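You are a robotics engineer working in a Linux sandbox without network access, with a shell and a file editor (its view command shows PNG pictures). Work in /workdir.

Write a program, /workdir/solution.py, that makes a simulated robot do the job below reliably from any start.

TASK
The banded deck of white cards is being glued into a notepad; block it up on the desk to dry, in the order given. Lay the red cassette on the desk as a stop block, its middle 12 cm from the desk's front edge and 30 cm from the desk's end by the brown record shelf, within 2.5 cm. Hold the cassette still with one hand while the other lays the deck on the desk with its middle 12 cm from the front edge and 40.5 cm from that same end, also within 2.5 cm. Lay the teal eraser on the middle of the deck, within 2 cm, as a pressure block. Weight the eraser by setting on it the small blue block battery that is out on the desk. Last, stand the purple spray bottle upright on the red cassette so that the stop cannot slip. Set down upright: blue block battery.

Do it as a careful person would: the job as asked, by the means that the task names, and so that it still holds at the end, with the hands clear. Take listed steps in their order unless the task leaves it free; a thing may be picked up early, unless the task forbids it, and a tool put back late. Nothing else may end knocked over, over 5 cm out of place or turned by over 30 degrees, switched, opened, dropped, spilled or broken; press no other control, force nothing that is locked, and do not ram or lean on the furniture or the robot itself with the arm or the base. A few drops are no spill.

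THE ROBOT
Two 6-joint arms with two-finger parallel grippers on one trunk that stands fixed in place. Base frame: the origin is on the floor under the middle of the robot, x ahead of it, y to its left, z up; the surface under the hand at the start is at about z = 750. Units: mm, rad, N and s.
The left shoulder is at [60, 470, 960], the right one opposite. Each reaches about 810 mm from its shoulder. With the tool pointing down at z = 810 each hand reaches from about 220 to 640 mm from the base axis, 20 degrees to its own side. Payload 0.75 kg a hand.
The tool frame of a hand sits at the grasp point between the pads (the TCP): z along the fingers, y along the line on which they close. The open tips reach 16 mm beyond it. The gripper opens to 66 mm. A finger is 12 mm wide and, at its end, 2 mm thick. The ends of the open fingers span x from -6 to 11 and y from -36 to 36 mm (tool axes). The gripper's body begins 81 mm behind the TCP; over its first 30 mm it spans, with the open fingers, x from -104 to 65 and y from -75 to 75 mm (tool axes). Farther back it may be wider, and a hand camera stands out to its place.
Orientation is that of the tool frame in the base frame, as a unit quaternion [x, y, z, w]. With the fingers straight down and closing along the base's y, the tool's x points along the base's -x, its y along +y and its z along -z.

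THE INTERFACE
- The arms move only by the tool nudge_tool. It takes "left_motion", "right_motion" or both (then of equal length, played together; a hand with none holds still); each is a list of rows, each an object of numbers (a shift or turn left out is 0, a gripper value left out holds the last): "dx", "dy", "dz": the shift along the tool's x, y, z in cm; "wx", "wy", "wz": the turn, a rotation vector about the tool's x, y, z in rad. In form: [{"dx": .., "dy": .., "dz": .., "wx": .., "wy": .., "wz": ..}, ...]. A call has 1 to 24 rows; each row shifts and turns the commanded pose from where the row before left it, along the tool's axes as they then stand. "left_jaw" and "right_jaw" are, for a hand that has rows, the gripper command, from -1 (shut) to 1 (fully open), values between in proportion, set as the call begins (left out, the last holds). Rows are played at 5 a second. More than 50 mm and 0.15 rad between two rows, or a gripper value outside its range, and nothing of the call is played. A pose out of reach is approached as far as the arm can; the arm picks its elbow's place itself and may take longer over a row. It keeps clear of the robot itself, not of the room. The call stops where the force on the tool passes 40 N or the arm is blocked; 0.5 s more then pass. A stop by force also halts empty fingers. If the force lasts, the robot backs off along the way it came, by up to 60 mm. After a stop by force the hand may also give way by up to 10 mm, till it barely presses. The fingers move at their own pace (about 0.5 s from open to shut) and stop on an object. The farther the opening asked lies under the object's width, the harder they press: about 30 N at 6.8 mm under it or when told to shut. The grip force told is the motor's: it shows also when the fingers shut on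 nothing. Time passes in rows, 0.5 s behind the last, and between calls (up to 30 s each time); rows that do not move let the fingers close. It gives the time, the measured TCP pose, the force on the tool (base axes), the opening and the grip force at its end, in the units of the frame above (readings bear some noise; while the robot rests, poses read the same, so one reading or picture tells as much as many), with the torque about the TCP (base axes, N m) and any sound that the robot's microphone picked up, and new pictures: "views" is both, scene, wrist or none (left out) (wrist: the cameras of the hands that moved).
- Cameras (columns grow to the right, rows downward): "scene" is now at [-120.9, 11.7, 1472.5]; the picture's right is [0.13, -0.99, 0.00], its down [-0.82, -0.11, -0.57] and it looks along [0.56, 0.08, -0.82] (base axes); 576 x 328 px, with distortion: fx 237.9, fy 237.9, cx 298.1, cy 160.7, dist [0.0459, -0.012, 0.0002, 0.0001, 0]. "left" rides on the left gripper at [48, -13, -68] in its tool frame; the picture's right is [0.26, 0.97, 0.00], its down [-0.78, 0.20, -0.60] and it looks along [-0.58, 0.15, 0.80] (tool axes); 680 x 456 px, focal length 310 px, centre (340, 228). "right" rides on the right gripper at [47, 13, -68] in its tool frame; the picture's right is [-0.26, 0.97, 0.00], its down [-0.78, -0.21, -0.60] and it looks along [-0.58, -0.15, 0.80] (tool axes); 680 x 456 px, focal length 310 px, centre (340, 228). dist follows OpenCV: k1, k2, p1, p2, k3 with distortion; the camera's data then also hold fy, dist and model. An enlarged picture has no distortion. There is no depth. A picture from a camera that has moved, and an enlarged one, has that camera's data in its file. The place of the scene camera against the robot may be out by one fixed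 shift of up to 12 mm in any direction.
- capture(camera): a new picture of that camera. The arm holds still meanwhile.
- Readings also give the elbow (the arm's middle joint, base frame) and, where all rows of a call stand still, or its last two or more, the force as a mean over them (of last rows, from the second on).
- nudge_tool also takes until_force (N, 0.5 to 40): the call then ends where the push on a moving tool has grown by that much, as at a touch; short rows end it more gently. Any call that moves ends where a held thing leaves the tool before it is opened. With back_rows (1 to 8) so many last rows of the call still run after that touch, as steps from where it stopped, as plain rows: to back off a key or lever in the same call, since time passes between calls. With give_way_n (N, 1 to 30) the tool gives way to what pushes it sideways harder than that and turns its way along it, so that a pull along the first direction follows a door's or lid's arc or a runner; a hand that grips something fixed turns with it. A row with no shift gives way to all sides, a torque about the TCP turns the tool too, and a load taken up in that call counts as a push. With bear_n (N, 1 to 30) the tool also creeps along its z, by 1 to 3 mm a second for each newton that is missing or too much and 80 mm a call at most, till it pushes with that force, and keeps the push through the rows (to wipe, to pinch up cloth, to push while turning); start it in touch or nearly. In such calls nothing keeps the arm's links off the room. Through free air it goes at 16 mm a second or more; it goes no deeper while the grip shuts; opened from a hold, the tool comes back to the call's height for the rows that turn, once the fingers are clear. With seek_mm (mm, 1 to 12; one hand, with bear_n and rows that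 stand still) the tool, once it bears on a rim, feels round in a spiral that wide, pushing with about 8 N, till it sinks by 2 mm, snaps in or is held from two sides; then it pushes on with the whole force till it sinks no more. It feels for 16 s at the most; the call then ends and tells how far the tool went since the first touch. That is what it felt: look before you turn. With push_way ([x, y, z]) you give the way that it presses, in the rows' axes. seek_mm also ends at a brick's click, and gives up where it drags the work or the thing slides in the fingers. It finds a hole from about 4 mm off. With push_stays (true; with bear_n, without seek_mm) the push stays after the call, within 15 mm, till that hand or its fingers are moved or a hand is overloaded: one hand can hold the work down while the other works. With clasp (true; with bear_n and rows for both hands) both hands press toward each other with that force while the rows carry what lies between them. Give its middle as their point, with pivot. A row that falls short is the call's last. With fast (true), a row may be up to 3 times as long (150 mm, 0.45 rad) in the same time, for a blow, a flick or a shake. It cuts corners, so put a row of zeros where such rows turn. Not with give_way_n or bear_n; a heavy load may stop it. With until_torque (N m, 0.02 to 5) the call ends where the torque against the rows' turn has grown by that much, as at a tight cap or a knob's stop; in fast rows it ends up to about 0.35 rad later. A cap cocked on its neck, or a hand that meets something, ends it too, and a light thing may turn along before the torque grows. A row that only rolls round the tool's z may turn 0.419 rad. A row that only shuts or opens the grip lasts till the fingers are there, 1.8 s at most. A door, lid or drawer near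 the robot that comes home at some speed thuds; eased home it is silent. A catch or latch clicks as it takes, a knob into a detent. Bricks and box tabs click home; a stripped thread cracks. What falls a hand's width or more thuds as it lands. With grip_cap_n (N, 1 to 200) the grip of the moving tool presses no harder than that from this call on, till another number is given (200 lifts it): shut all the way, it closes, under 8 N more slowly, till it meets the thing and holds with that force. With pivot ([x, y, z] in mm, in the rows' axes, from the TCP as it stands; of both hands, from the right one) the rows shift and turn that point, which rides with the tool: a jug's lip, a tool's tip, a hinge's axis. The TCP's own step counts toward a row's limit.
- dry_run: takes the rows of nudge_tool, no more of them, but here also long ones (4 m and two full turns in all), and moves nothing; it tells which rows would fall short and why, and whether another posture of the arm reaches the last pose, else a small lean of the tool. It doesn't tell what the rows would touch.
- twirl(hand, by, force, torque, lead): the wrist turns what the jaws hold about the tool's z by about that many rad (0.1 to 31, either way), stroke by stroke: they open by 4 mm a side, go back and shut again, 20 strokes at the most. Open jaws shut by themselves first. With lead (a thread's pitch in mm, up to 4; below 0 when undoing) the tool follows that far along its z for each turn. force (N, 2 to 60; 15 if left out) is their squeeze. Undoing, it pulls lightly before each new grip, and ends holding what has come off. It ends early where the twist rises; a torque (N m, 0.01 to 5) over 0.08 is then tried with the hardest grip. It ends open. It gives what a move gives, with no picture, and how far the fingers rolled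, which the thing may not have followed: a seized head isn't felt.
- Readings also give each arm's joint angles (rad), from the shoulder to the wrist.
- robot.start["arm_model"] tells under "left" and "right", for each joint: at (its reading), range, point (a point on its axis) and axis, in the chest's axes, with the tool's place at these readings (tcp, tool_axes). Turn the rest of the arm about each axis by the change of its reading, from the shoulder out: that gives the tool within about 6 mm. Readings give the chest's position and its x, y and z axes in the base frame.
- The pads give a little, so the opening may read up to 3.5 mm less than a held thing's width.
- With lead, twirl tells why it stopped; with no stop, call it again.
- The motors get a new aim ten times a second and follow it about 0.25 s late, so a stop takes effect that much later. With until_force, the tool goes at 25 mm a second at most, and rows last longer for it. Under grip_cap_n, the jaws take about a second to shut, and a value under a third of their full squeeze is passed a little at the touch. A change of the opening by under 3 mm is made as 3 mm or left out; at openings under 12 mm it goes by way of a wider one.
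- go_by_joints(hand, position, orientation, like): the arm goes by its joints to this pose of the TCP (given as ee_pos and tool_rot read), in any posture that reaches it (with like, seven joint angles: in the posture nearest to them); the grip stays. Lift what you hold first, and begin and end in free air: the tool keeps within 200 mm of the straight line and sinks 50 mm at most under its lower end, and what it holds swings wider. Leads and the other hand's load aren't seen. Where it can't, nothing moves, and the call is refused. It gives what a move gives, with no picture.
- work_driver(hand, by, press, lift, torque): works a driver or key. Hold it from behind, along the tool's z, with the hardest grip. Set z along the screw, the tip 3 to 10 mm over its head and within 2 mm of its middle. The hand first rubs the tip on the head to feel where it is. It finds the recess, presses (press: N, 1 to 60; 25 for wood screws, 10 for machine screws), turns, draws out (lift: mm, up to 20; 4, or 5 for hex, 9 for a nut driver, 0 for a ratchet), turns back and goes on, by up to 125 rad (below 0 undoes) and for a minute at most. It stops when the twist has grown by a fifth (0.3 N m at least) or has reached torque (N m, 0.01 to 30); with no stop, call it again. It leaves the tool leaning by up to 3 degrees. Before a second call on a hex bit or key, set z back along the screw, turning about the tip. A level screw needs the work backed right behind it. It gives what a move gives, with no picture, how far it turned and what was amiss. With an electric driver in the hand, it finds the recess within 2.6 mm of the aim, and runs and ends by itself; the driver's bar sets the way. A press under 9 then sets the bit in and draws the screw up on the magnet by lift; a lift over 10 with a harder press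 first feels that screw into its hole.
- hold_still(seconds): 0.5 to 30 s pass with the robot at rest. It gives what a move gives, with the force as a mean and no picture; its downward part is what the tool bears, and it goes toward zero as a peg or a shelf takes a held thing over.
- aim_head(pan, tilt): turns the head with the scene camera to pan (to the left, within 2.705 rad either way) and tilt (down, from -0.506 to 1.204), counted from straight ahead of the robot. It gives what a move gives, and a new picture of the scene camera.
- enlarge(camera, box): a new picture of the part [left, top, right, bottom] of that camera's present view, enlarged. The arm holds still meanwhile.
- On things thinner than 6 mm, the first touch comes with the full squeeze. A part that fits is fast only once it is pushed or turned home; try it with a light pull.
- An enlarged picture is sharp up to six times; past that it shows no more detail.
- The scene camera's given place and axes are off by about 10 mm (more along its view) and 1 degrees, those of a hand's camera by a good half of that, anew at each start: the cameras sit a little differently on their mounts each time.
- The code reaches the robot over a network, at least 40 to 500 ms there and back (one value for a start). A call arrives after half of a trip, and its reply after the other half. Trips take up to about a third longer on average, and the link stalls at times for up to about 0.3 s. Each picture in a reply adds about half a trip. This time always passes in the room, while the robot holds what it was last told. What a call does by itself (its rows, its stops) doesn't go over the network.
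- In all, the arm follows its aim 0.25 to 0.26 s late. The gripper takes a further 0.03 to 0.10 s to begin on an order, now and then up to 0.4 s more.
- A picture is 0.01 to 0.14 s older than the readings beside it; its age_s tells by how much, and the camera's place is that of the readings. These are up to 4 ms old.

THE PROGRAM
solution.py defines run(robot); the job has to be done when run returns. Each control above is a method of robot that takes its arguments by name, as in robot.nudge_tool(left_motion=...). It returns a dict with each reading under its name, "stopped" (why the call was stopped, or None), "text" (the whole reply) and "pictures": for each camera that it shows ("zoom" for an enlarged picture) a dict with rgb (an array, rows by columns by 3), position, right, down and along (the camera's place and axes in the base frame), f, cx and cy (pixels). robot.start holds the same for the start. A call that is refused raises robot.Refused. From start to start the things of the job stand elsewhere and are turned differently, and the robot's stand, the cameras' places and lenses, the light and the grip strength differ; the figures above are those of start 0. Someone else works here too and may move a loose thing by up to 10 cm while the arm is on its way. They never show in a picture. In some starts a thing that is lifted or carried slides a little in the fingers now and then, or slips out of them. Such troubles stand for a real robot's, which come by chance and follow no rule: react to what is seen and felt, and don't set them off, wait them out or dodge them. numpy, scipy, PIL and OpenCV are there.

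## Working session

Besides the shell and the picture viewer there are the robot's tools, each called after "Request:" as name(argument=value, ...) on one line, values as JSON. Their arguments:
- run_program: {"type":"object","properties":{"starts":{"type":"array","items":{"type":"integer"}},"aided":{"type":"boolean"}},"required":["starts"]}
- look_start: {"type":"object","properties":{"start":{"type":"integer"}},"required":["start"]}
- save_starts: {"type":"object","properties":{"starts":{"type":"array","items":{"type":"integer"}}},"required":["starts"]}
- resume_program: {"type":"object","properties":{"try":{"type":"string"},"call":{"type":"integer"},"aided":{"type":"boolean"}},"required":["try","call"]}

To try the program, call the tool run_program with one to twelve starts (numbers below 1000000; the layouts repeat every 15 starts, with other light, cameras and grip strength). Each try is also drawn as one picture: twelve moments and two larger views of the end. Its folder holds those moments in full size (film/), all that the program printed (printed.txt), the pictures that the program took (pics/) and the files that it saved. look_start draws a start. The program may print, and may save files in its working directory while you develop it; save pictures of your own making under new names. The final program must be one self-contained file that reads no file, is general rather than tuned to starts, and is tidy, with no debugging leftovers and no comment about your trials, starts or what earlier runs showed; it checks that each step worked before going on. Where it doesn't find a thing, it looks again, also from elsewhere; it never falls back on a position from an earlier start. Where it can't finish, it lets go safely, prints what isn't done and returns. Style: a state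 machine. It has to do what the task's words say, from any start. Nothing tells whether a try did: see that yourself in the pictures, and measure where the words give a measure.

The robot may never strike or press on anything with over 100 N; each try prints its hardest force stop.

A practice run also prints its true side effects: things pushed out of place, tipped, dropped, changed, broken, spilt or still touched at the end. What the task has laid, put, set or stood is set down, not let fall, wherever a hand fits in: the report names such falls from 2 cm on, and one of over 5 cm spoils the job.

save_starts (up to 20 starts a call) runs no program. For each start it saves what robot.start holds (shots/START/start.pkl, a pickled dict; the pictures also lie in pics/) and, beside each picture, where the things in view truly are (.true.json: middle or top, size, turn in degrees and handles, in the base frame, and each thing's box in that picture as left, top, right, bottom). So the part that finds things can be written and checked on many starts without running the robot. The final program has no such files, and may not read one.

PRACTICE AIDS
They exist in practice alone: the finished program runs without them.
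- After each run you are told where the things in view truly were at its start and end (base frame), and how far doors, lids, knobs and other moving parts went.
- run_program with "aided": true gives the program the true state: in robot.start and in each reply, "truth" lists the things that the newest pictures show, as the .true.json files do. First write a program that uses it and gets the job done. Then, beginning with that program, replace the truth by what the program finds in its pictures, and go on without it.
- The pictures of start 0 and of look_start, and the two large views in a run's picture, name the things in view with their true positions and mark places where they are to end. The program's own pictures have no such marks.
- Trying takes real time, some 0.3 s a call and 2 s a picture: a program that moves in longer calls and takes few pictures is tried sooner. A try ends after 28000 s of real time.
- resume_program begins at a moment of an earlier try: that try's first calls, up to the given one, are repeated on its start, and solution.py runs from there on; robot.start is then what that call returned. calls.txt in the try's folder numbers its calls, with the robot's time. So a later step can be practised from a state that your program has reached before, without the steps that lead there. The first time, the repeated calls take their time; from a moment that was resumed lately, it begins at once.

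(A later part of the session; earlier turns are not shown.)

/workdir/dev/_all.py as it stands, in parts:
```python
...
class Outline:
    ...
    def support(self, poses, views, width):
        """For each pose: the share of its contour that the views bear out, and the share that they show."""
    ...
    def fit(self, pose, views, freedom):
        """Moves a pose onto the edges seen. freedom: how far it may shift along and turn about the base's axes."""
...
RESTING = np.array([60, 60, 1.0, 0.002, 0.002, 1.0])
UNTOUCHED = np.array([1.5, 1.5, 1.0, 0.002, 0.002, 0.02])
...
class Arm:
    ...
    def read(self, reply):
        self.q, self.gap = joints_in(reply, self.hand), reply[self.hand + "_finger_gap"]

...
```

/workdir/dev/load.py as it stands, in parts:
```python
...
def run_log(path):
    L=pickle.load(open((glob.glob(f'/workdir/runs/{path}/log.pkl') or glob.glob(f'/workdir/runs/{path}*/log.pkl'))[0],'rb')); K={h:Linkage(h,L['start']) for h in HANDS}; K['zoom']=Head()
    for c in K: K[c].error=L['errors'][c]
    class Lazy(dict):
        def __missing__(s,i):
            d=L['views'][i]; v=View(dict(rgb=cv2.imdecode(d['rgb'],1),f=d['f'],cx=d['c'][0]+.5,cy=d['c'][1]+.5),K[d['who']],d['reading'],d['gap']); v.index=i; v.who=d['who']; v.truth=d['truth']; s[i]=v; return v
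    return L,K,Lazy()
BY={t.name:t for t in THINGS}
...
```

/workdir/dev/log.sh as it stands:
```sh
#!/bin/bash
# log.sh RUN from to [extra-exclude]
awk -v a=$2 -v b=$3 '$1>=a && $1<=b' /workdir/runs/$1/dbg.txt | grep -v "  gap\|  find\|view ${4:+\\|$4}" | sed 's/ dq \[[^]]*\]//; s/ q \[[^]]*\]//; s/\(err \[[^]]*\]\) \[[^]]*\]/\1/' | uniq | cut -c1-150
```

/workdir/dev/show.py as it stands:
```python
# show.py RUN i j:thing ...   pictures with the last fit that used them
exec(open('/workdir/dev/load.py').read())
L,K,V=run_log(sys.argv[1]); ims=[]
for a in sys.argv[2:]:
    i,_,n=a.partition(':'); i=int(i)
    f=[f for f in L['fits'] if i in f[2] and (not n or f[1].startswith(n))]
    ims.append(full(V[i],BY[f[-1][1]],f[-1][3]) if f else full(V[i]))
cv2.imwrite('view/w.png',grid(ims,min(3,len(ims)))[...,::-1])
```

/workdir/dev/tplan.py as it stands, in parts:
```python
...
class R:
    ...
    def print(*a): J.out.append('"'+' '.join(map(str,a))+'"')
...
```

Request:
run_program(starts=[82,83,84,85,86,87,88,89,90,91,92,93])

```text
start 82: the program ran to its end; ended at 531 s after 230 calls; force stops 0; side effects: none; picture: runs/020_start82/film.png
truly, at the start (base frame, mm): cassette middle [430.0, 174.0, 755.0], turned -90.0 degrees; desk front top [445.0, -650.0, 750.0], turned -90.0 degrees; banded card deck middle [416.0, -123.0, 755.0], turned -90.0 degrees; eraser middle [526.0, -102.0, 756.0], turned -90.0 degrees; block battery middle [508.0, 101.0, 774.0], turned 66.0 degrees; desk cleaner bottle middle [564.0, 231.0, 862.0], turned -107.0 degrees; desk cleaner bottle trigger middle [573.0, 260.0, 930.0], turned to -0.0 degrees (shut 0.0, open 20.0); crumpled paper ball middle [651.0, 341.0, 770.0], turned -90.0 degrees; mobile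 phone middle [720.0, 250.0, 754.0], turned -84.0 degrees; memory card middle [666.0, 88.0, 751.0], turned -105.0 degrees; memory card middle [656.0, 41.0, 751.0], turned -80.0 degrees; card reader middle [685.0, -50.0, 763.0], turned -90.0 degrees; cassette middle [770.0, 120.0, 755.0], turned -82.0 degrees
truly, at the end (base frame, mm): cassette middle [419.0, 96.0, 755.0], turned 90.0 degrees; desk front top [445.0, -650.0, 750.0], turned -90.0 degrees; banded card deck middle [419.0, -5.0, 755.0], turned -90.0 degrees; eraser middle [419.0, 0.0, 767.0], turned -90.0 degrees; block battery middle [420.0, -3.0, 797.0], turned -90.0 degrees; desk cleaner bottle middle [418.0, 107.0, 872.0], turned -90.0 degrees; desk cleaner bottle trigger middle [418.0, 138.0, 940.0], turned to -0.0 degrees (shut 0.0, open 20.0)
truly, parts that move: desk cleaner bottle trigger turns from 0 (shut) to 20 (open) degrees: -0 at the start, -0 to -0 on the way, -0 at the end; tape play key slides from 0 (shut) to 2 (open) mm: -0 at the start, -0 to -0 on the way, -0 at the end; tape rewind key slides from 0 (shut) to 2 (open) mm: -0 at the start, -0 to -0 on the way, -0 at the end; tape forward key slides from 0 (shut) to 2 (open) mm: -0 at the start, -0 to -0 on the way, -0 at the end; top drawer unit drawer slides from 0 (shut) to 455 (open) mm: 0 at the start, 0 to 0 on the way, 0 at the end; pitch wheel turns from -40 (shut) to 40 (open) degrees: -0 at the start, -0 to -0 on the way, -0 at the end; modulation wheel turns from 0 (shut) to 80 (open) degrees: -0 at the start, -0 to -0 on the way, -0 at the end; first octave c key turns from 0 (shut) to 3 (open) degrees: -0 at the start, -0 to -0 on the way, -0 at the end
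done
t 529.9 calls 230 views 74 cpu 26

start 83: the program ran to its end; ended at 527 s after 233 calls; force stops 0; side effects: none; picture: runs/020_start83/film.png
truly, at the start (base frame, mm): cassette middle [336.0, 68.0, 755.0], turned -90.0 degrees; desk front top [395.0, -750.0, 750.0], turned -90.0 degrees; banded card deck middle [335.0, -252.0, 755.0], turned -90.0 degrees; eraser middle [488.0, -238.0, 756.0], turned -90.0 degrees; block battery middle [514.0, -61.0, 774.0], turned -64.0 degrees; desk cleaner bottle middle [461.0, 168.0, 862.0], turned -1.0 degrees; desk cleaner bottle trigger middle [430.0, 168.0, 930.0], turned to -0.0 degrees (shut 0.0, open 20.0); crumpled paper ball middle [601.0, 241.0, 770.0], turned -90.0 degrees; memory card middle [616.0, -12.0, 751.0], turned -105.0 degrees; card reader middle [635.0, -150.0, 763.0], turned -90.0 degrees; usb dock middle [650.0, -270.0, 764.0], turned -90.0 degrees; memory card middle [606.0, -59.0, 751.0], turned -80.0 degrees; usb stick middle [605.0, -384.0, 754.0], turned -20.0 degrees; mobile phone middle [670.0, 150.0, 754.0], turned -84.0 degrees; reader cord middle [683.0, -217.0, 754.0]; usb stick middle [647.0, -370.0, 754.0], turned -12.0 degrees
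truly, at the end (base frame, mm): cassette middle [371.0, -8.0, 755.0], turned -90.0 degrees; desk front top [395.0, -750.0, 750.0], turned -90.0 degrees; banded card deck middle [364.0, -113.0, 755.0], turned -90.0 degrees; eraser middle [364.0, -112.0, 767.0], turned -90.0 degrees; block battery middle [365.0, -108.0, 797.0], turned -90.0 degrees; desk cleaner bottle middle [372.0, 2.0, 872.0], turned -90.0 degrees
truly, parts that move: desk cleaner bottle trigger turns from 0 (shut) to 20 (open) degrees: -0 at the start, -0 to -0 on the way, -0 at the end; tape rewind key slides from 0 (shut) to 2 (open) mm: -0 at the start, -0 to -0 on the way, -0 at the end; top drawer unit drawer slides from 0 (shut) to 455 (open) mm: 0 at the start, 0 to 0 on the way, 0 at the end; tape play key slides from 0 (shut) to 2 (open) mm: -0 at the start, -0 to -0 on the way, -0 at the end; microphone switch turns from -10 (shut) to 10 (open) degrees: -10 at the start, -10 to -10 on the way, -10 at the end; tape forward key slides from 0 (shut) to 2 (open) mm: -0 at the start, -0 to -0 on the way, -0 at the end
done
t 526.4 calls 233 views 82 cpu 28

start 84: the program ran to its end; ended at 538 s after 232 calls; force stops 0; side effects: none; picture: runs/020_start84/film.png
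truly, at the start (base frame, mm): cassette middle [306.0, 110.0, 755.0], turned -90.0 degrees; desk front top [395.0, -750.0, 750.0], turned -90.0 degrees; banded card deck middle [313.0, -232.0, 755.0], turned -90.0 degrees; eraser middle [409.0, -281.0, 756.0], turned -90.0 degrees; block battery middle [476.0, -57.0, 774.0], turned -39.0 degrees; desk cleaner bottle middle [474.0, 188.0, 862.0], turned 131.0 degrees; desk cleaner bottle trigger middle [494.0, 165.0, 930.0], turned to -0.0 degrees (shut 0.0, open 20.0); crumpled paper ball middle [601.0, 241.0, 770.0], turned -90.0 degrees; memory card middle [616.0, -12.0, 751.0], turned -105.0 degrees; memory card middle [606.0, -59.0, 751.0], turned -80.0 degrees; mobile phone middle [670.0, 150.0, 754.0], turned -84.0 degrees; card reader middle [635.0, -150.0, 763.0], turned -90.0 degrees; cassette middle [720.0, 20.0, 755.0], turned -82.0 degrees
truly, at the end (base frame, mm): cassette middle [370.0, -6.0, 755.0], turned -90.0 degrees; desk front top [395.0, -750.0, 750.0], turned -90.0 degrees; banded card deck middle [367.0, -111.0, 755.0], turned -90.0 degrees; eraser middle [369.0, -109.0, 767.0], turned -89.0 degrees; block battery middle [369.0, -108.0, 797.0], turned -88.0 degrees; desk cleaner bottle middle [369.0, -13.0, 872.0], turned 90.0 degrees; desk cleaner bottle trigger middle [369.0, -44.0, 940.0], turned to -0.0 degrees (shut 0.0, open 20.0)
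truly, parts that move: desk cleaner bottle trigger turns from 0 (shut) to 20 (open) degrees: -0 at the start, -0 to -0 on the way, -0 at the end; top drawer unit drawer slides from 0 (shut) to 455 (open) mm: 0 at the start, 0 to 0 on the way, 0 at the end; tape rewind key slides from 0 (shut) to 2 (open) mm: -0 at the start, -0 to -0 on the way, -0 at the end; tape play key slides from 0 (shut) to 2 (open) mm: -0 at the start, -0 to -0 on the way, -0 at the end; tape eject key slides from 0 (shut) to 2 (open) mm: -0 at the start, -0 to -0 on the way, -0 at the end; tape stop key slides from 0 (shut) to 2 (open) mm: -0 at the start, -0 to -0 on the way, -0 at the end; pitch wheel turns from -40 (shut) to 40 (open) degrees: -0 at the start, -0 to -0 on the way, -0 at the end
done
t 537.9 calls 232 views 78 cpu 26

start 85: the program ran to its end; ended at 452 s after 220 calls; force stops 0; side effects: none; picture: runs/020_start85/film.png
truly, at the start (base frame, mm): cassette middle [387.0, 148.0, 755.0], turned -90.0 degrees; desk front top [445.0, -700.0, 750.0], turned -90.0 degrees; banded card deck middle [387.0, -202.0, 755.0], turned -90.0 degrees; eraser middle [530.0, -150.0, 756.0], turned -90.0 degrees; block battery middle [507.0, 4.0, 774.0], turned -130.0 degrees; desk cleaner bottle middle [501.0, 189.0, 862.0], turned -42.0 degrees; desk cleaner bottle trigger middle [478.0, 209.0, 930.0], turned to -0.0 degrees (shut 0.0, open 20.0); memory card middle [656.0, -9.0, 751.0], turned -80.0 degrees; card reader middle [685.0, -100.0, 763.0], turned -90.0 degrees
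truly, at the end (base frame, mm): cassette middle [418.0, 44.0, 755.0], turned 90.0 degrees; desk front top [445.0, -700.0, 750.0], turned -90.0 degrees; banded card deck middle [416.0, -63.0, 755.0], turned -90.0 degrees; eraser middle [416.0, -58.0, 767.0], turned -90.0 degrees; block battery middle [416.0, -57.0, 797.0], turned -89.0 degrees; desk cleaner bottle middle [417.0, 52.0, 872.0], turned -89.0 degrees; desk cleaner bottle trigger middle [416.0, 82.0, 940.0], turned to -0.0 degrees (shut 0.0, open 20.0)
truly, parts that move: desk cleaner bottle trigger turns from 0 (shut) to 20 (open) degrees: -0 at the start, -0 to -0 on the way, -0 at the end; top drawer unit drawer slides from 0 (shut) to 455 (open) mm: 0 at the start, 0 to 0 on the way, 0 at the end; tape rewind key slides from 0 (shut) to 2 (open) mm: -0 at the start, -0 to -0 on the way, -0 at the end; tape play key slides from 0 (shut) to 2 (open) mm: -0 at the start, -0 to -0 on the way, -0 at the end; tape forward key slides from 0 (shut) to 2 (open) mm: -0 at the start, -0 to -0 on the way, -0 at the end; pitch wheel turns from -40 (shut) to 40 (open) degrees: -0 at the start, -0 to -0 on the way, -0 at the end; modulation wheel turns from 0 (shut) to 80 (open) degrees: -0 at the start, -0 to -0 on the way, -0 at the end; first octave c key turns from 0 (shut) to 3 (open) degrees: -0 at the start, -0 to -0 on the way, -0 at the end
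done
t 451.6 calls 220 views 74 cpu 28

start 86: the program ran to its end; ended at 696 s after 305 calls; force stops 0; side effects: none; picture: runs/020_start86/film.png
truly, at the start (base frame, mm): cassette middle [344.0, 79.0, 755.0], turned -90.0 degrees; desk front top [395.0, -750.0, 750.0], turned -90.0 degrees; banded card deck middle [354.0, -230.0, 755.0], turned -90.0 degrees; eraser middle [499.0, -215.0, 756.0], turned -90.0 degrees; block battery middle [499.0, 13.0, 774.0], turned -74.0 degrees; desk cleaner bottle middle [513.0, 219.0, 862.0], turned 180.0 degrees; desk cleaner bottle trigger middle [543.0, 219.0, 930.0], turned to -0.0 degrees (shut 0.0, open 20.0); card reader middle [635.0, -150.0, 763.0], turned -90.0 degrees; memory card middle [606.0, -59.0, 751.0], turned -80.0 degrees
truly, at the end (base frame, mm): cassette middle [366.0, -1.0, 755.0], turned -89.0 degrees; desk front top [395.0, -750.0, 750.0], turned -90.0 degrees; banded card deck middle [367.0, -106.0, 755.0], turned -89.0 degrees; eraser middle [368.0, -105.0, 767.0], turned -89.0 degrees; block battery middle [369.0, -107.0, 797.0], turned -90.0 degrees; desk cleaner bottle middle [367.0, -8.0, 872.0], turned 92.0 degrees; desk cleaner bottle trigger middle [367.0, -39.0, 940.0], turned to -0.0 degrees (shut 0.0, open 20.0)
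truly, parts that move: desk cleaner bottle trigger turns from 0 (shut) to 20 (open) degrees: -0 at the start, -0 to -0 on the way, -0 at the end; tape rewind key slides from 0 (shut) to 2 (open) mm: -0 at the start, -0 to -0 on the way, -0 at the end; top drawer unit drawer slides from 0 (shut) to 455 (open) mm: 0 at the start, 0 to 0 on the way, 0 at the end; tape play key slides from 0 (shut) to 2 (open) mm: -0 at the start, -0 to -0 on the way, -0 at the end; microphone switch turns from -10 (shut) to 10 (open) degrees: -10 at the start, -10 to -10 on the way, -10 at the end; pitch wheel turns from -40 (shut) to 40 (open) degrees: -0 at the start, -0 to -0 on the way, -0 at the end; tape eject key slides from 0 (shut) to 2 (open) mm: -0 at the start, -0 to -0 on the way, -0 at the end; tape stop key slides from 0 (shut) to 2 (open) mm: -0 at the start, -0 to -0 on the way, -0 at the end
CARRY: stopped in row 6 (left hand): the held thing left the tool; the commanded pose is now the measured one
CARRY: stopped in row 9 (left hand): the held thing left the tool; the commanded pose is now the measured one
done
t 695.2 calls 305 views 96 cpu 28

start 87: the program ran to its end; ended at 495 s after 233 calls; force stops 0; side effects: none; picture: runs/020_start87/film.png
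truly, at the start (base frame, mm): cassette middle [325.0, 110.0, 755.0], turned -90.0 degrees; desk front top [395.0, -700.0, 750.0], turned -90.0 degrees; banded card deck middle [324.0, -136.0, 755.0], turned -90.0 degrees; eraser middle [411.0, -154.0, 756.0], turned -90.0 degrees; block battery middle [498.0, 12.0, 774.0], turned 37.0 degrees; desk cleaner bottle middle [495.0, 96.0, 862.0], turned 66.0 degrees; desk cleaner bottle trigger middle [482.0, 68.0, 930.0], turned to -0.0 degrees (shut 0.0, open 20.0)
truly, at the end (base frame, mm): cassette middle [370.0, 48.0, 755.0], turned -89.0 degrees; desk front top [395.0, -700.0, 750.0], turned -90.0 degrees; banded card deck middle [367.0, -55.0, 755.0], turned -90.0 degrees; eraser middle [366.0, -57.0, 767.0], turned -90.0 degrees; block battery middle [367.0, -56.0, 797.0], turned 90.0 degrees; desk cleaner bottle middle [371.0, 36.0, 872.0], turned 91.0 degrees
truly, parts that move: desk cleaner bottle trigger turns from 0 (shut) to 20 (open) degrees: -0 at the start, -0 to -0 on the way, -0 at the end; tape rewind key slides from 0 (shut) to 2 (open) mm: -0 at the start, -0 to -0 on the way, -0 at the end; top drawer unit drawer slides from 0 (shut) to 455 (open) mm: 0 at the start, 0 to 0 on the way, 0 at the end; tape stop key slides from 0 (shut) to 2 (open) mm: -0 at the start, -0 to -0 on the way, -0 at the end; tape forward key slides from 0 (shut) to 2 (open) mm: -0 at the start, -0 to -0 on the way, -0 at the end; microphone switch turns from -10 (shut) to 10 (open) degrees: -10 at the start, -10 to -10 on the way, -10 at the end; tape play key slides from 0 (shut) to 2 (open) mm: -0 at the start, -0 to -0 on the way, -0 at the end
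done
t 495.2 calls 233 views 80 cpu 28

start 88: the program ran to its end; ended at 515 s after 228 calls; force stops 0; side effects: none; picture: runs/020_start88/film.png
truly, at the start (base frame, mm): cassette middle [277.0, 150.0, 755.0], turned -90.0 degrees; desk front top [345.0, -700.0, 750.0], turned -90.0 degrees; banded card deck middle [258.0, -129.0, 755.0], turned -90.0 degrees; eraser middle [418.0, -121.0, 756.0], turned -90.0 degrees; block battery middle [395.0, 64.0, 774.0], turned 44.0 degrees; desk cleaner bottle middle [422.0, 246.0, 862.0], turned -175.0 degrees; desk cleaner bottle trigger middle [453.0, 248.0, 930.0], turned to -0.0 degrees (shut 0.0, open 20.0); crumpled paper ball middle [551.0, 291.0, 770.0], turned -90.0 degrees; card reader middle [585.0, -100.0, 763.0], turned -90.0 degrees; memory card middle [556.0, -9.0, 751.0], turned -80.0 degrees; mobile phone middle [620.0, 200.0, 754.0], turned -84.0 degrees; memory card middle [566.0, 38.0, 751.0], turned -105.0 degrees; usb dock middle [600.0, -220.0, 764.0], turned -90.0 degrees; reader cord middle [633.0, -167.0, 754.0]; cassette middle [670.0, 70.0, 755.0], turned -82.0 degrees; usb stick middle [555.0, -334.0, 754.0], turned -20.0 degrees
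truly, at the end (base frame, mm): cassette middle [317.0, 50.0, 755.0], turned -90.0 degrees; desk front top [345.0, -700.0, 750.0], turned -90.0 degrees; banded card deck middle [317.0, -56.0, 755.0], turned -90.0 degrees; eraser middle [317.0, -54.0, 767.0], turned -90.0 degrees; block battery middle [317.0, -54.0, 797.0], turned 90.0 degrees; desk cleaner bottle middle [319.0, 56.0, 872.0], turned -91.0 degrees; desk cleaner bottle trigger middle [319.0, 87.0, 940.0], turned to -0.0 degrees (shut 0.0, open 20.0); pitch wheel middle [555.0, -565.0, 790.0], turned to -0.0 degrees (shut -40.0, open 40.0); modulation wheel middle [556.0, -595.0, 790.0], turned to -0.0 degrees (shut 0.0, open 80.0)
truly, parts that move: desk cleaner bottle trigger turns from 0 (shut) to 20 (open) degrees: -0 at the start, -0 to -0 on the way, -0 at the end; pitch wheel turns from -40 (shut) to 40 (open) degrees: -0 at the start, -0 to -0 on the way, -0 at the end; volume slider slides from 0 (shut) to 44 (open) mm: 22 at the start, 22 to 22 on the way, 22 at the end; modulation wheel turns from 0 (shut) to 80 (open) degrees: -0 at the start, -0 to -0 on the way, -0 at the end; tape rewind key slides from 0 (shut) to 2 (open) mm: -0 at the start, -0 to -0 on the way, -0 at the end; tape play key slides from 0 (shut) to 2 (open) mm: -0 at the start, -0 to -0 on the way, -0 at the end; tape forward key slides from 0 (shut) to 2 (open) mm: -0 at the start, -0 to -0 on the way, -0 at the end; microphone switch turns from -10 (shut) to 10 (open) degrees: -10 at the start, -10 to -10 on the way, -10 at the end
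done
t 514.3 calls 228 views 77 cpu 31

start 89: the program ran to its end; ended at 461 s after 217 calls; force stops 0; side effects: none; picture: runs/020_start89/film.png
truly, at the start (base frame, mm): cassette middle [283.0, 110.0, 755.0], turned -90.0 degrees; desk front top [345.0, -700.0, 750.0], turned -90.0 degrees; banded card deck middle [286.0, -175.0, 755.0], turned -90.0 degrees; eraser middle [422.0, -107.0, 756.0], turned -90.0 degrees; block battery middle [449.0, 19.0, 774.0], turned 114.0 degrees; desk cleaner bottle middle [476.0, 174.0, 862.0], turned 94.0 degrees; desk cleaner bottle trigger middle [477.0, 144.0, 930.0], turned to -0.0 degrees (shut 0.0, open 20.0); card reader middle [585.0, -100.0, 763.0], turned -90.0 degrees; memory card middle [556.0, -9.0, 751.0], turned -80.0 degrees; usb dock middle [600.0, -220.0, 764.0], turned -90.0 degrees; crumpled paper ball middle [551.0, 291.0, 770.0], turned -90.0 degrees; memory card middle [566.0, 38.0, 751.0], turned -105.0 degrees; reader cord middle [633.0, -167.0, 754.0]; usb stick middle [555.0, -334.0, 754.0], turned -20.0 degrees; usb stick middle [597.0, -320.0, 754.0], turned -12.0 degrees; mobile phone middle [620.0, 200.0, 754.0], turned -84.0 degrees
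truly, at the end (base frame, mm): cassette middle [322.0, 46.0, 755.0], turned -89.0 degrees; desk front top [345.0, -700.0, 750.0], turned -90.0 degrees; banded card deck middle [317.0, -57.0, 755.0], turned -90.0 degrees; eraser middle [318.0, -55.0, 767.0], turned -89.0 degrees; block battery middle [319.0, -58.0, 797.0], turned 91.0 degrees; desk cleaner bottle middle [323.0, 37.0, 872.0], turned 91.0 degrees; pitch wheel middle [555.0, -565.0, 790.0], turned to -0.0 degrees (shut -40.0, open 40.0); modulation wheel middle [555.0, -595.0, 790.0], turned to -0.0 degrees (shut 0.0, open 80.0)
truly, parts that move: desk cleaner bottle trigger turns from 0 (shut) to 20 (open) degrees: -0 at the start, -0 to -0 on the way, -0 at the end; pitch wheel turns from -40 (shut) to 40 (open) degrees: -0 at the start, -0 to -0 on the way, -0 at the end; volume slider slides from 0 (shut) to 44 (open) mm: 22 at the start, 22 to 22 on the way, 22 at the end; modulation wheel turns from 0 (shut) to 80 (open) degrees: -0 at the start, -0 to -0 on the way, -0 at the end; tape rewind key slides from 0 (shut) to 2 (open) mm: -0 at the start, -0 to -0 on the way, -0 at the end; tape play key slides from 0 (shut) to 2 (open) mm: -0 at the start, -0 to -0 on the way, -0 at the end; tape forward key slides from 0 (shut) to 2 (open) mm: -0 at the start, -0 to -0 on the way, -0 at the end; tape stop key slides from 0 (shut) to 2 (open) mm: -0 at the start, -0 to -0 on the way, -0 at the end
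done
t 460.3 calls 217 views 74 cpu 25

start 90: the program ran to its end; ended at 525 s after 240 calls; force stops 0; side effects: none; picture: runs/020_start90/film.png
truly, at the start (base frame, mm): cassette middle [261.0, 133.0, 755.0], turned -90.0 degrees; desk front top [345.0, -700.0, 750.0], turned -90.0 degrees; banded card deck middle [268.0, -119.0, 755.0], turned -90.0 degrees; eraser middle [336.0, -198.0, 756.0], turned -90.0 degrees; block battery middle [476.0, -23.0, 774.0], turned 59.0 degrees; desk cleaner bottle middle [369.0, 183.0, 862.0], turned 48.0 degrees; desk cleaner bottle trigger middle [349.0, 160.0, 930.0], turned to -0.0 degrees (shut 0.0, open 20.0); crumpled paper ball middle [551.0, 291.0, 770.0], turned -90.0 degrees; memory card middle [556.0, -9.0, 751.0], turned -80.0 degrees; card reader middle [585.0, -100.0, 763.0], turned -90.0 degrees; memory card middle [566.0, 38.0, 751.0], turned -105.0 degrees; mobile phone middle [620.0, 200.0, 754.0], turned -84.0 degrees; usb dock middle [600.0, -220.0, 764.0], turned -90.0 degrees; reader cord middle [633.0, -167.0, 754.0]; usb stick middle [555.0, -334.0, 754.0], turned -20.0 degrees; usb stick middle [597.0, -320.0, 754.0], turned -12.0 degrees
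truly, at the end (base frame, mm): cassette middle [318.0, 48.0, 755.0], turned -89.0 degrees; desk front top [345.0, -700.0, 750.0], turned -90.0 degrees; banded card deck middle [318.0, -56.0, 755.0], turned -89.0 degrees; eraser middle [319.0, -55.0, 767.0], turned -88.0 degrees; block battery middle [318.0, -56.0, 797.0], turned 91.0 degrees; desk cleaner bottle middle [316.0, 42.0, 872.0], turned 91.0 degrees; pitch wheel middle [555.0, -565.0, 790.0], turned to -0.0 degrees (shut -40.0, open 40.0); modulation wheel middle [555.0, -595.0, 790.0], turned to -0.0 degrees (shut 0.0, open 80.0)
truly, parts that move: desk cleaner bottle trigger turns from 0 (shut) to 20 (open) degrees: -0 at the start, -0 to -0 on the way, -0 at the end; pitch wheel turns from -40 (shut) to 40 (open) degrees: -0 at the start, -0 to -0 on the way, -0 at the end; modulation wheel turns from 0 (shut) to 80 (open) degrees: -0 at the start, -0 to -0 on the way, -0 at the end; tape rewind key slides from 0 (shut) to 2 (open) mm: -0 at the start, -0 to -0 on the way, -0 at the end; tape play key slides from 0 (shut) to 2 (open) mm: -0 at the start, -0 to -0 on the way, -0 at the end; tape forward key slides from 0 (shut) to 2 (open) mm: -0 at the start, -0 to -0 on the way, -0 at the end; tape stop key slides from 0 (shut) to 2 (open) mm: -0 at the start, -0 to -0 on the way, -0 at the end; microphone switch turns from -10 (shut) to 10 (open) degrees: -10 at the start, -10 to -10 on the way, -10 at the end
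done
t 524.7 calls 240 views 84 cpu 31

start 91: the program ran to its end; ended at 563 s after 264 calls; force stops 0; side effects: none; picture: runs/020_start91/film.png
truly, at the start (base frame, mm): cassette middle [404.0, 250.0, 755.0], turned -90.0 degrees; desk front top [445.0, -650.0, 750.0], turned -90.0 degrees; banded card deck middle [423.0, -129.0, 755.0], turned -90.0 degrees; eraser middle [540.0, -113.0, 756.0], turned -90.0 degrees; block battery middle [555.0, 55.0, 774.0], turned -166.0 degrees; desk cleaner bottle middle [568.0, 208.0, 862.0], turned 117.0 degrees; desk cleaner bottle trigger middle [582.0, 181.0, 930.0], turned to -0.0 degrees (shut 0.0, open 20.0); memory card middle [656.0, 41.0, 751.0], turned -80.0 degrees; card reader middle [685.0, -50.0, 763.0], turned -90.0 degrees; memory card middle [666.0, 88.0, 751.0], turned -105.0 degrees; usb dock middle [700.0, -170.0, 764.0], turned -90.0 degrees
truly, at the end (base frame, mm): cassette middle [420.0, 98.0, 755.0], turned -90.0 degrees; desk front top [445.0, -650.0, 750.0], turned -90.0 degrees; banded card deck middle [415.0, -4.0, 755.0], turned -90.0 degrees; eraser middle [418.0, -2.0, 767.0], turned -90.0 degrees; block battery middle [418.0, -4.0, 797.0], turned -92.0 degrees; desk cleaner bottle middle [422.0, 93.0, 872.0], turned 90.0 degrees
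truly, parts that move: desk cleaner bottle trigger turns from 0 (shut) to 20 (open) degrees: -0 at the start, -0 to -0 on the way, -0 at the end; top drawer unit drawer slides from 0 (shut) to 455 (open) mm: 0 at the start, 0 to 0 on the way, 0 at the end; tape rewind key slides from 0 (shut) to 2 (open) mm: -0 at the start, -0 to -0 on the way, -0 at the end; tape play key slides from 0 (shut) to 2 (open) mm: -0 at the start, -0 to -0 on the way, -0 at the end; pitch wheel turns from -40 (shut) to 40 (open) degrees: -0 at the start, -0 to -0 on the way, -0 at the end; tape forward key slides from 0 (shut) to 2 (open) mm: -0 at the start, -0 to -0 on the way, -0 at the end; octave down button slides from 0 (shut) to 2 (open) mm: -0 at the start, -0 to -0 on the way, -0 at the end; modulation wheel turns from 0 (shut) to 80 (open) degrees: -0 at the start, -0 to -0 on the way, -0 at the end
done
t 562.1 calls 264 views 94 cpu 31

start 92: the program ran to its end; ended at 540 s after 269 calls; force stops 0; side effects: none; picture: runs/020_start92/film.png
truly, at the start (base frame, mm): cassette middle [374.0, 153.0, 755.0], turned -90.0 degrees; desk front top [445.0, -750.0, 750.0], turned -90.0 degrees; banded card deck middle [352.0, -179.0, 755.0], turned -90.0 degrees; eraser middle [505.0, -286.0, 756.0], turned -90.0 degrees; block battery middle [510.0, -74.0, 774.0], turned -170.0 degrees; desk cleaner bottle middle [488.0, 131.0, 862.0], turned -58.0 degrees; desk cleaner bottle trigger middle [471.0, 157.0, 930.0], turned to -0.0 degrees (shut 0.0, open 20.0); crumpled paper ball middle [651.0, 241.0, 770.0], turned -90.0 degrees
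truly, at the end (base frame, mm): cassette middle [417.0, -6.0, 755.0], turned 90.0 degrees; desk front top [445.0, -750.0, 750.0], turned -90.0 degrees; banded card deck middle [417.0, -110.0, 755.0], turned -90.0 degrees; eraser middle [416.0, -109.0, 767.0], turned -90.0 degrees; block battery middle [418.0, -105.0, 797.0], turned -89.0 degrees; desk cleaner bottle middle [415.0, 5.0, 872.0], turned -90.0 degrees
truly, parts that move: desk cleaner bottle trigger turns from 0 (shut) to 20 (open) degrees: -0 at the start, -0 to -0 on the way, -0 at the end; top drawer unit drawer slides from 0 (shut) to 455 (open) mm: 0 at the start, 0 to 0 on the way, 0 at the end; tape rewind key slides from 0 (shut) to 2 (open) mm: -0 at the start, -0 to -0 on the way, -0 at the end; tape play key slides from 0 (shut) to 2 (open) mm: -0 at the start, -0 to -0 on the way, -0 at the end; pitch wheel turns from -40 (shut) to 40 (open) degrees: -0 at the start, -0 to -0 on the way, -0 at the end; modulation wheel turns from 0 (shut) to 80 (open) degrees: -0 at the start, -0 to -0 on the way, -0 at the end
done
t 539.8 calls 269 views 95 cpu 31

start 93: the program ran to its end; ended at 661 s after 264 calls; force stops 0; side effects: none; picture: runs/020_start93/film.png
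truly, at the start (base frame, mm): cassette middle [332.0, 147.0, 755.0], turned -90.0 degrees; desk front top [395.0, -700.0, 750.0], turned -90.0 degrees; banded card deck middle [304.0, -210.0, 755.0], turned -90.0 degrees; eraser middle [474.0, -163.0, 756.0], turned -90.0 degrees; block battery middle [478.0, 57.0, 774.0], turned 88.0 degrees; desk cleaner bottle middle [433.0, 228.0, 862.0], turned -48.0 degrees; desk cleaner bottle trigger middle [413.0, 251.0, 930.0], turned to -0.0 degrees (shut 0.0, open 20.0); memory card middle [616.0, 38.0, 751.0], turned -105.0 degrees; card reader middle [635.0, -100.0, 763.0], turned -90.0 degrees; memory card middle [606.0, -9.0, 751.0], turned -80.0 degrees; usb dock middle [650.0, -220.0, 764.0], turned -90.0 degrees
truly, at the end (base frame, mm): cassette middle [371.0, 44.0, 755.0], turned -90.0 degrees; desk front top [395.0, -700.0, 750.0], turned -90.0 degrees; banded card deck middle [370.0, -62.0, 755.0], turned -89.0 degrees; eraser middle [370.0, -60.0, 767.0], turned -90.0 degrees; block battery middle [371.0, -58.0, 797.0], turned 90.0 degrees; desk cleaner bottle middle [376.0, 50.0, 872.0], turned -90.0 degrees; desk cleaner bottle trigger middle [376.0, 81.0, 940.0], turned to -0.0 degrees (shut 0.0, open 20.0)
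truly, parts that move: desk cleaner bottle trigger turns from 0 (shut) to 20 (open) degrees: -0 at the start, -0 to -0 on the way, -0 at the end; tape rewind key slides from 0 (shut) to 2 (open) mm: -0 at the start, -0 to -0 on the way, -0 at the end; tape play key slides from 0 (shut) to 2 (open) mm: -0 at the start, -0 to -0 on the way, -0 at the end; top drawer unit drawer slides from 0 (shut) to 455 (open) mm: 0 at the start, 0 to 0 on the way, 0 at the end; tape forward key slides from 0 (shut) to 2 (open) mm: -0 at the start, -0 to -0 on the way, -0 at the end; tape stop key slides from 0 (shut) to 2 (open) mm: -0 at the start, -0 to -0 on the way, -0 at the end; pitch wheel turns from -40 (shut) to 40 (open) degrees: -0 at the start, -0 to -0 on the way, -0 at the end; modulation wheel turns from 0 (shut) to 80 (open) degrees: -0 at the start, -0 to -0 on the way, -0 at the end
done
t 659.9 calls 264 views 95 cpu 32
```

View /workdir/runs/020_start86/film.png

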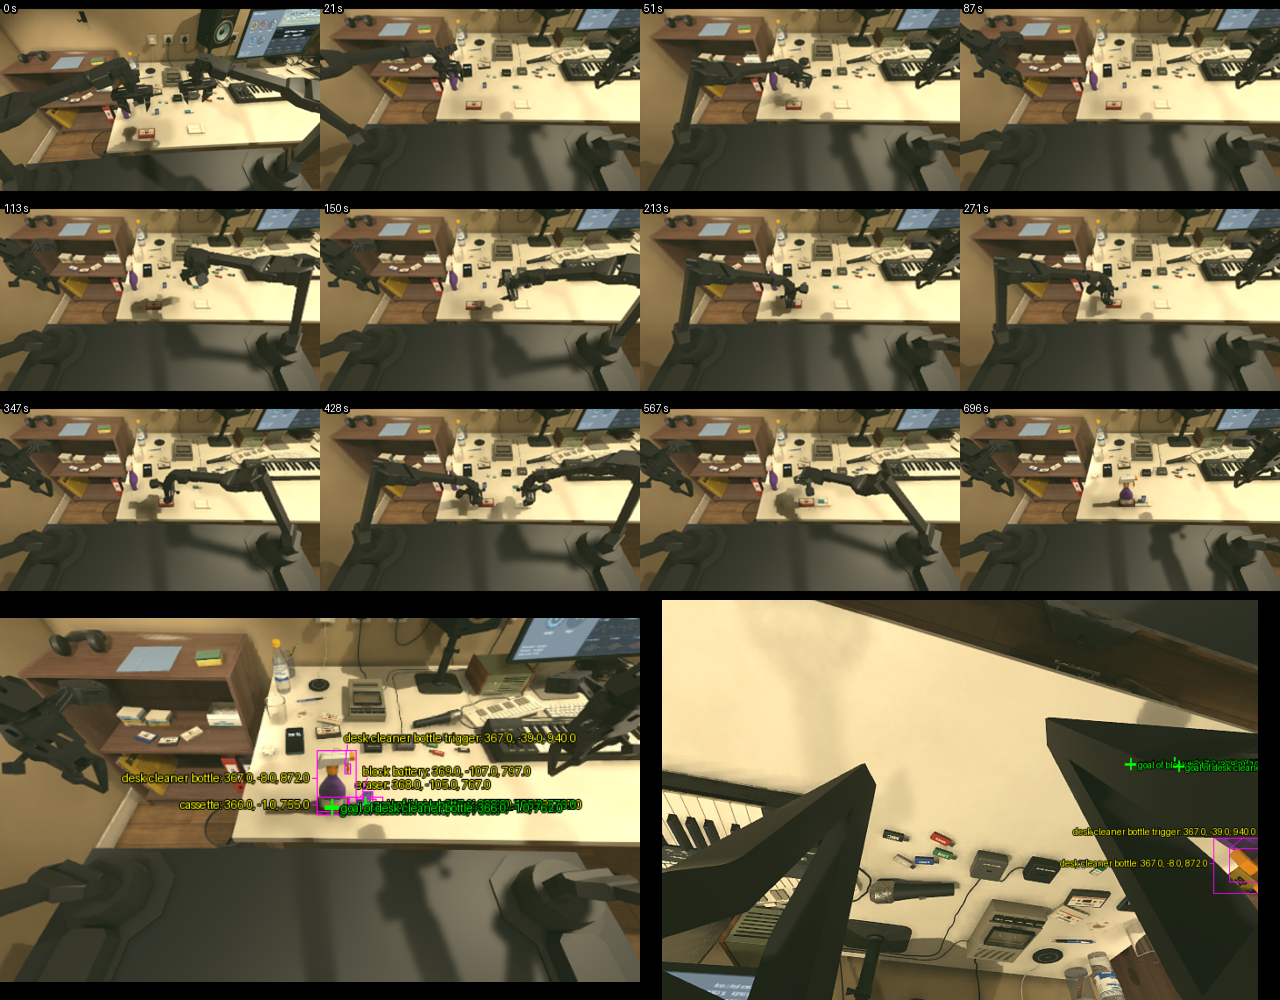

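```bash
cd /workdir && dev/log.sh 020_start93 225 372 | grep -v "watch\|travel" ; rm -f view/w.png; python3 dev/show.py 020_start93 29:cass 34:cass 39:cass
```

```text
 226.0 #70 SET_DOWN
 228.2 #71   glide left (367.0 43.1 777.6 y89.8 t0.0) err [-0.7  1.  -0.4] F [-2.6, 1.8, 4.8] gap 62.2
 230.0 #72   glide left (367.0 43.1 772.6 y89.8 t0.0) err [ 0.6 -0.9  1.4] F [0.3, -2.5, 4.9] gap 62.2
 232.2 #73   pressed left (367.5 42.5 770.9 y89.9 t0.1) F [-1.6, 0.2, 9.8] gap 62.2
 238.0 #76   glide left (367.6 43.3 799.3 y89.9 t0.1) err [ 0.7 -0.8  2.9] F [-3.1, 2.6, -8.7] gap 66.1
 238.0 #76 CHECK
 243.8 #79   glide left (367.4 78.1 855.2 y90.1 t0.0) err [ 0.2 -0.5 -2.2] F [12.5, -18.3, -5.4] gap 66.1
 245.2 #80 refit cassette [26, 27] True (368.0 46.6 752.7 y-89.8 t0.0)  sup 0.87 shown 1.88
 245.2 #80 HOLD
 254.5 #84 refit cassette [29] False (368.0 46.6 752.7 y-89.8 t0.0)  sup 0.64 shown 0.87
 254.5 #84 trace cassette [29] False (368.0 46.6 752.7 y-89.8 t0.0)  sup 0.64 shown 0.87
 254.5 #84 SEEK cassette
 275.0 #91 search cassette [30, 31, 32] True (367.7 47.7 752.7 y-89.8 t0.0)  sup 0.93 shown 2.95
 275.0 #91 HOLD
 285.2 #95 refit cassette [34] False (367.7 47.7 752.7 y-89.8 t0.0)  sup 0.58 shown 0.88
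 285.2 #95 trace cassette [34] False (367.7 47.7 752.7 y-89.8 t0.0)  sup 0.58 shown 0.88
 285.2 #95 SEEK cassette
 311.2 #103 search cassette [35, 36, 37] True (367.4 46.9 753.2 y-89.7 t0.0)  sup 0.92 shown 3.00
 311.2 #103 HOLD
 323.8 #108 refit cassette [39] False (367.4 46.9 753.2 y-89.7 t0.0)  sup 0.61 shown 0.87
 323.8 #108 trace cassette [39] False (367.4 46.9 753.2 y-89.7 t0.0)  sup 0.61 shown 0.87
 323.8 #108 SEEK cassette
 342.8 #115 search cassette [40, 41, 42] True (368.5 47.5 752.1 y-89.7 t0.0)  sup 0.93 shown 2.83
 342.8 #115 HOLD
 354.9 #120 refit cassette [44] True (368.6 41.1 752.4 y-89.5 t0.0)  sup 0.47 shown 0.87
 354.9 #120 trace cassette [44] False (368.6 41.1 752.4 y-89.5 t0.0)  sup 0.47 shown 0.87
 358.0 #121   glide left (345.1 78.2 798.8 y150.6 t40.0) err [-1.8  0.2  0.9] F [-7.9, 11.6, 5.7] gap 66.1
 359.4 #122 refit cassette [45] True (369.2 44.3 752.7 y-89.3 t0.0)  sup 0.68 shown 0.87
 359.4 #122 refit cassette [44, 45] True (369.5 44.2 752.2 y-89.4 t0.0)  sup 0.70 shown 1.76
 363.9 #124   glide left (362.8 71.8 785.7 y150.5 t40.0) err [-0.3 -0.3 -2.1] F [-6.4, 11.5, 6.9] gap 30.0
 365.7 #125   glide left (362.8 71.8 778.7 y150.5 t40.0) err [-0.3 -1.4  3.2] F [-4.2, 9.6, 7.3] gap 30.0
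 368.4 #126   pressed left (363.6 66.5 780.0 y150.8 t41.1) F [-6.0, 10.2, 9.5] gap 30.2
 368.4 #126 refit cassette [46] True (369.4 43.7 753.2 y-90.3 t0.0)  sup 0.57 shown 0.66
 368.4 #126 APPROACH
 368.4 #126 PLAN deck right (306.6 -214.9 770.6 y90.2 t0.0) -> (367.0 -66.6 770.5 y90.0 t0.0) grip 0 
```

View /workdir/view/w.png

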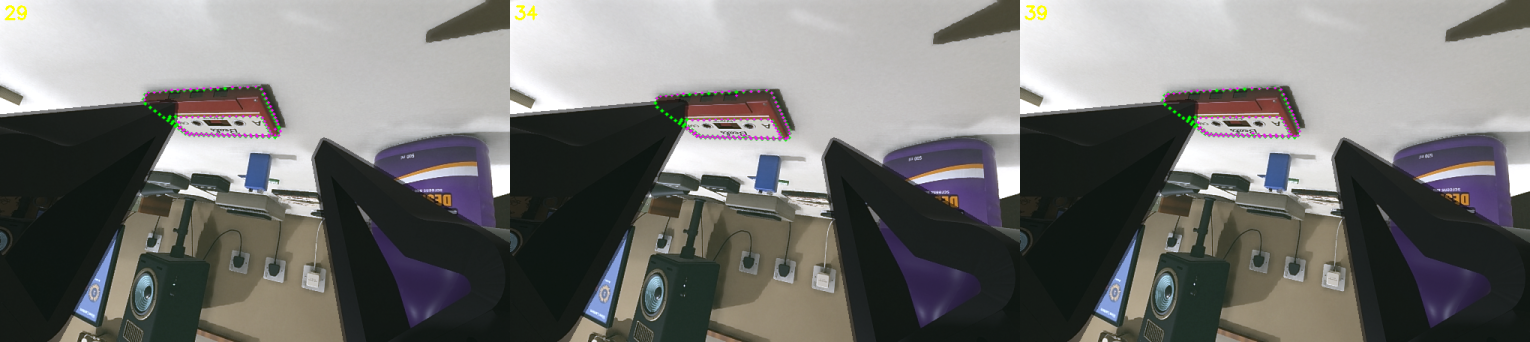

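```bash
cd /workdir && cat > /tmp/rf.py <<'E'
exec(open('/workdir/dev/load.py').read())
import os
n=0
for d in sorted(glob.glob('runs/0[12][09]_*/log.pkl'))[int(sys.argv[1])::2]:
    run=d.split('/')[1]
    if run[:3] not in('019','020'): continue
    L,K,V=run_log(run); last={}
    for f in L['fits']:
        if f[0]=='refit' and f[1] in last:
            vs=[V[i] for i in f[2]]; th=BY[f[1]]; P0=last[f[1]]
            if np.linalg.norm((P0-f[3])[:3,3])<15 and th.outline.support(P0[None],vs,1.5)[1][0]>0.6:
                A,B=th.outline.fit(P0,vs,RESTING),th.outline.fit(P0,vs,UNTOUCHED)
                a,b=th.outline.support(np.array([A,B]),vs,1.5)[0]; n+=1
                if b>a+0.02 and b>.3: print(run,f[1],f[2],'free %.2f moved %.1f | held %.2f moved %.1f'%(a,np.linalg.norm((A-P0)[:3,3]),b,np.linalg.norm((B-P0)[:3,3])))
        if f[0]!='load': last[f[1]]=f[3]
print(n)
E
(python3 /tmp/rf.py 0 > /tmp/a.txt &) ; python3 /tmp/rf.py 1; sleep 8; cat /tmp/a.txt
```

```text
019_start72 eraser [42] free 0.52 moved 0.9 | held 0.55 moved 0.7
019_start74 eraser [41] free 0.74 moved 5.1 | held 0.79 moved 4.6
019_start74 battery [49] free 0.38 moved 4.5 | held 0.41 moved 4.2
019_start80 cassette [30] free 0.54 moved 2.5 | held 0.61 moved 0.7
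020_start90 cassette [30] free 0.45 moved 3.3 | held 0.63 moved 0.6
020_start90 battery [59] free 0.78 moved 1.3 | held 0.80 moved 1.1
020_start90 eraser [64] free 0.46 moved 4.7 | held 0.56 moved 0.2
243
019_start75 cassette [34] free 0.49 moved 1.9 | held 0.61 moved 1.1
019_start77 cassette [22] free 0.68 moved 4.0 | held 0.84 moved 0.6
019_start81 battery [62] free 0.77 moved 3.3 | held 0.79 moved 3.5
020_start85 battery [52] free 0.50 moved 0.9 | held 0.61 moved 0.9
020_start93 cassette [29] free 0.44 moved 4.6 | held 0.62 moved 0.7
020_start93 cassette [34] free 0.40 moved 5.9 | held 0.58 moved 0.5
020_start93 cassette [39] free 0.43 moved 5.3 | held 0.61 moved 0.6
020_start93 cassette [44] free 0.47 moved 6.4 | held 0.60 moved 1.3
020_start93 eraser [57] free 0.80 moved 3.1 | held 0.82 moved 3.0
269
```

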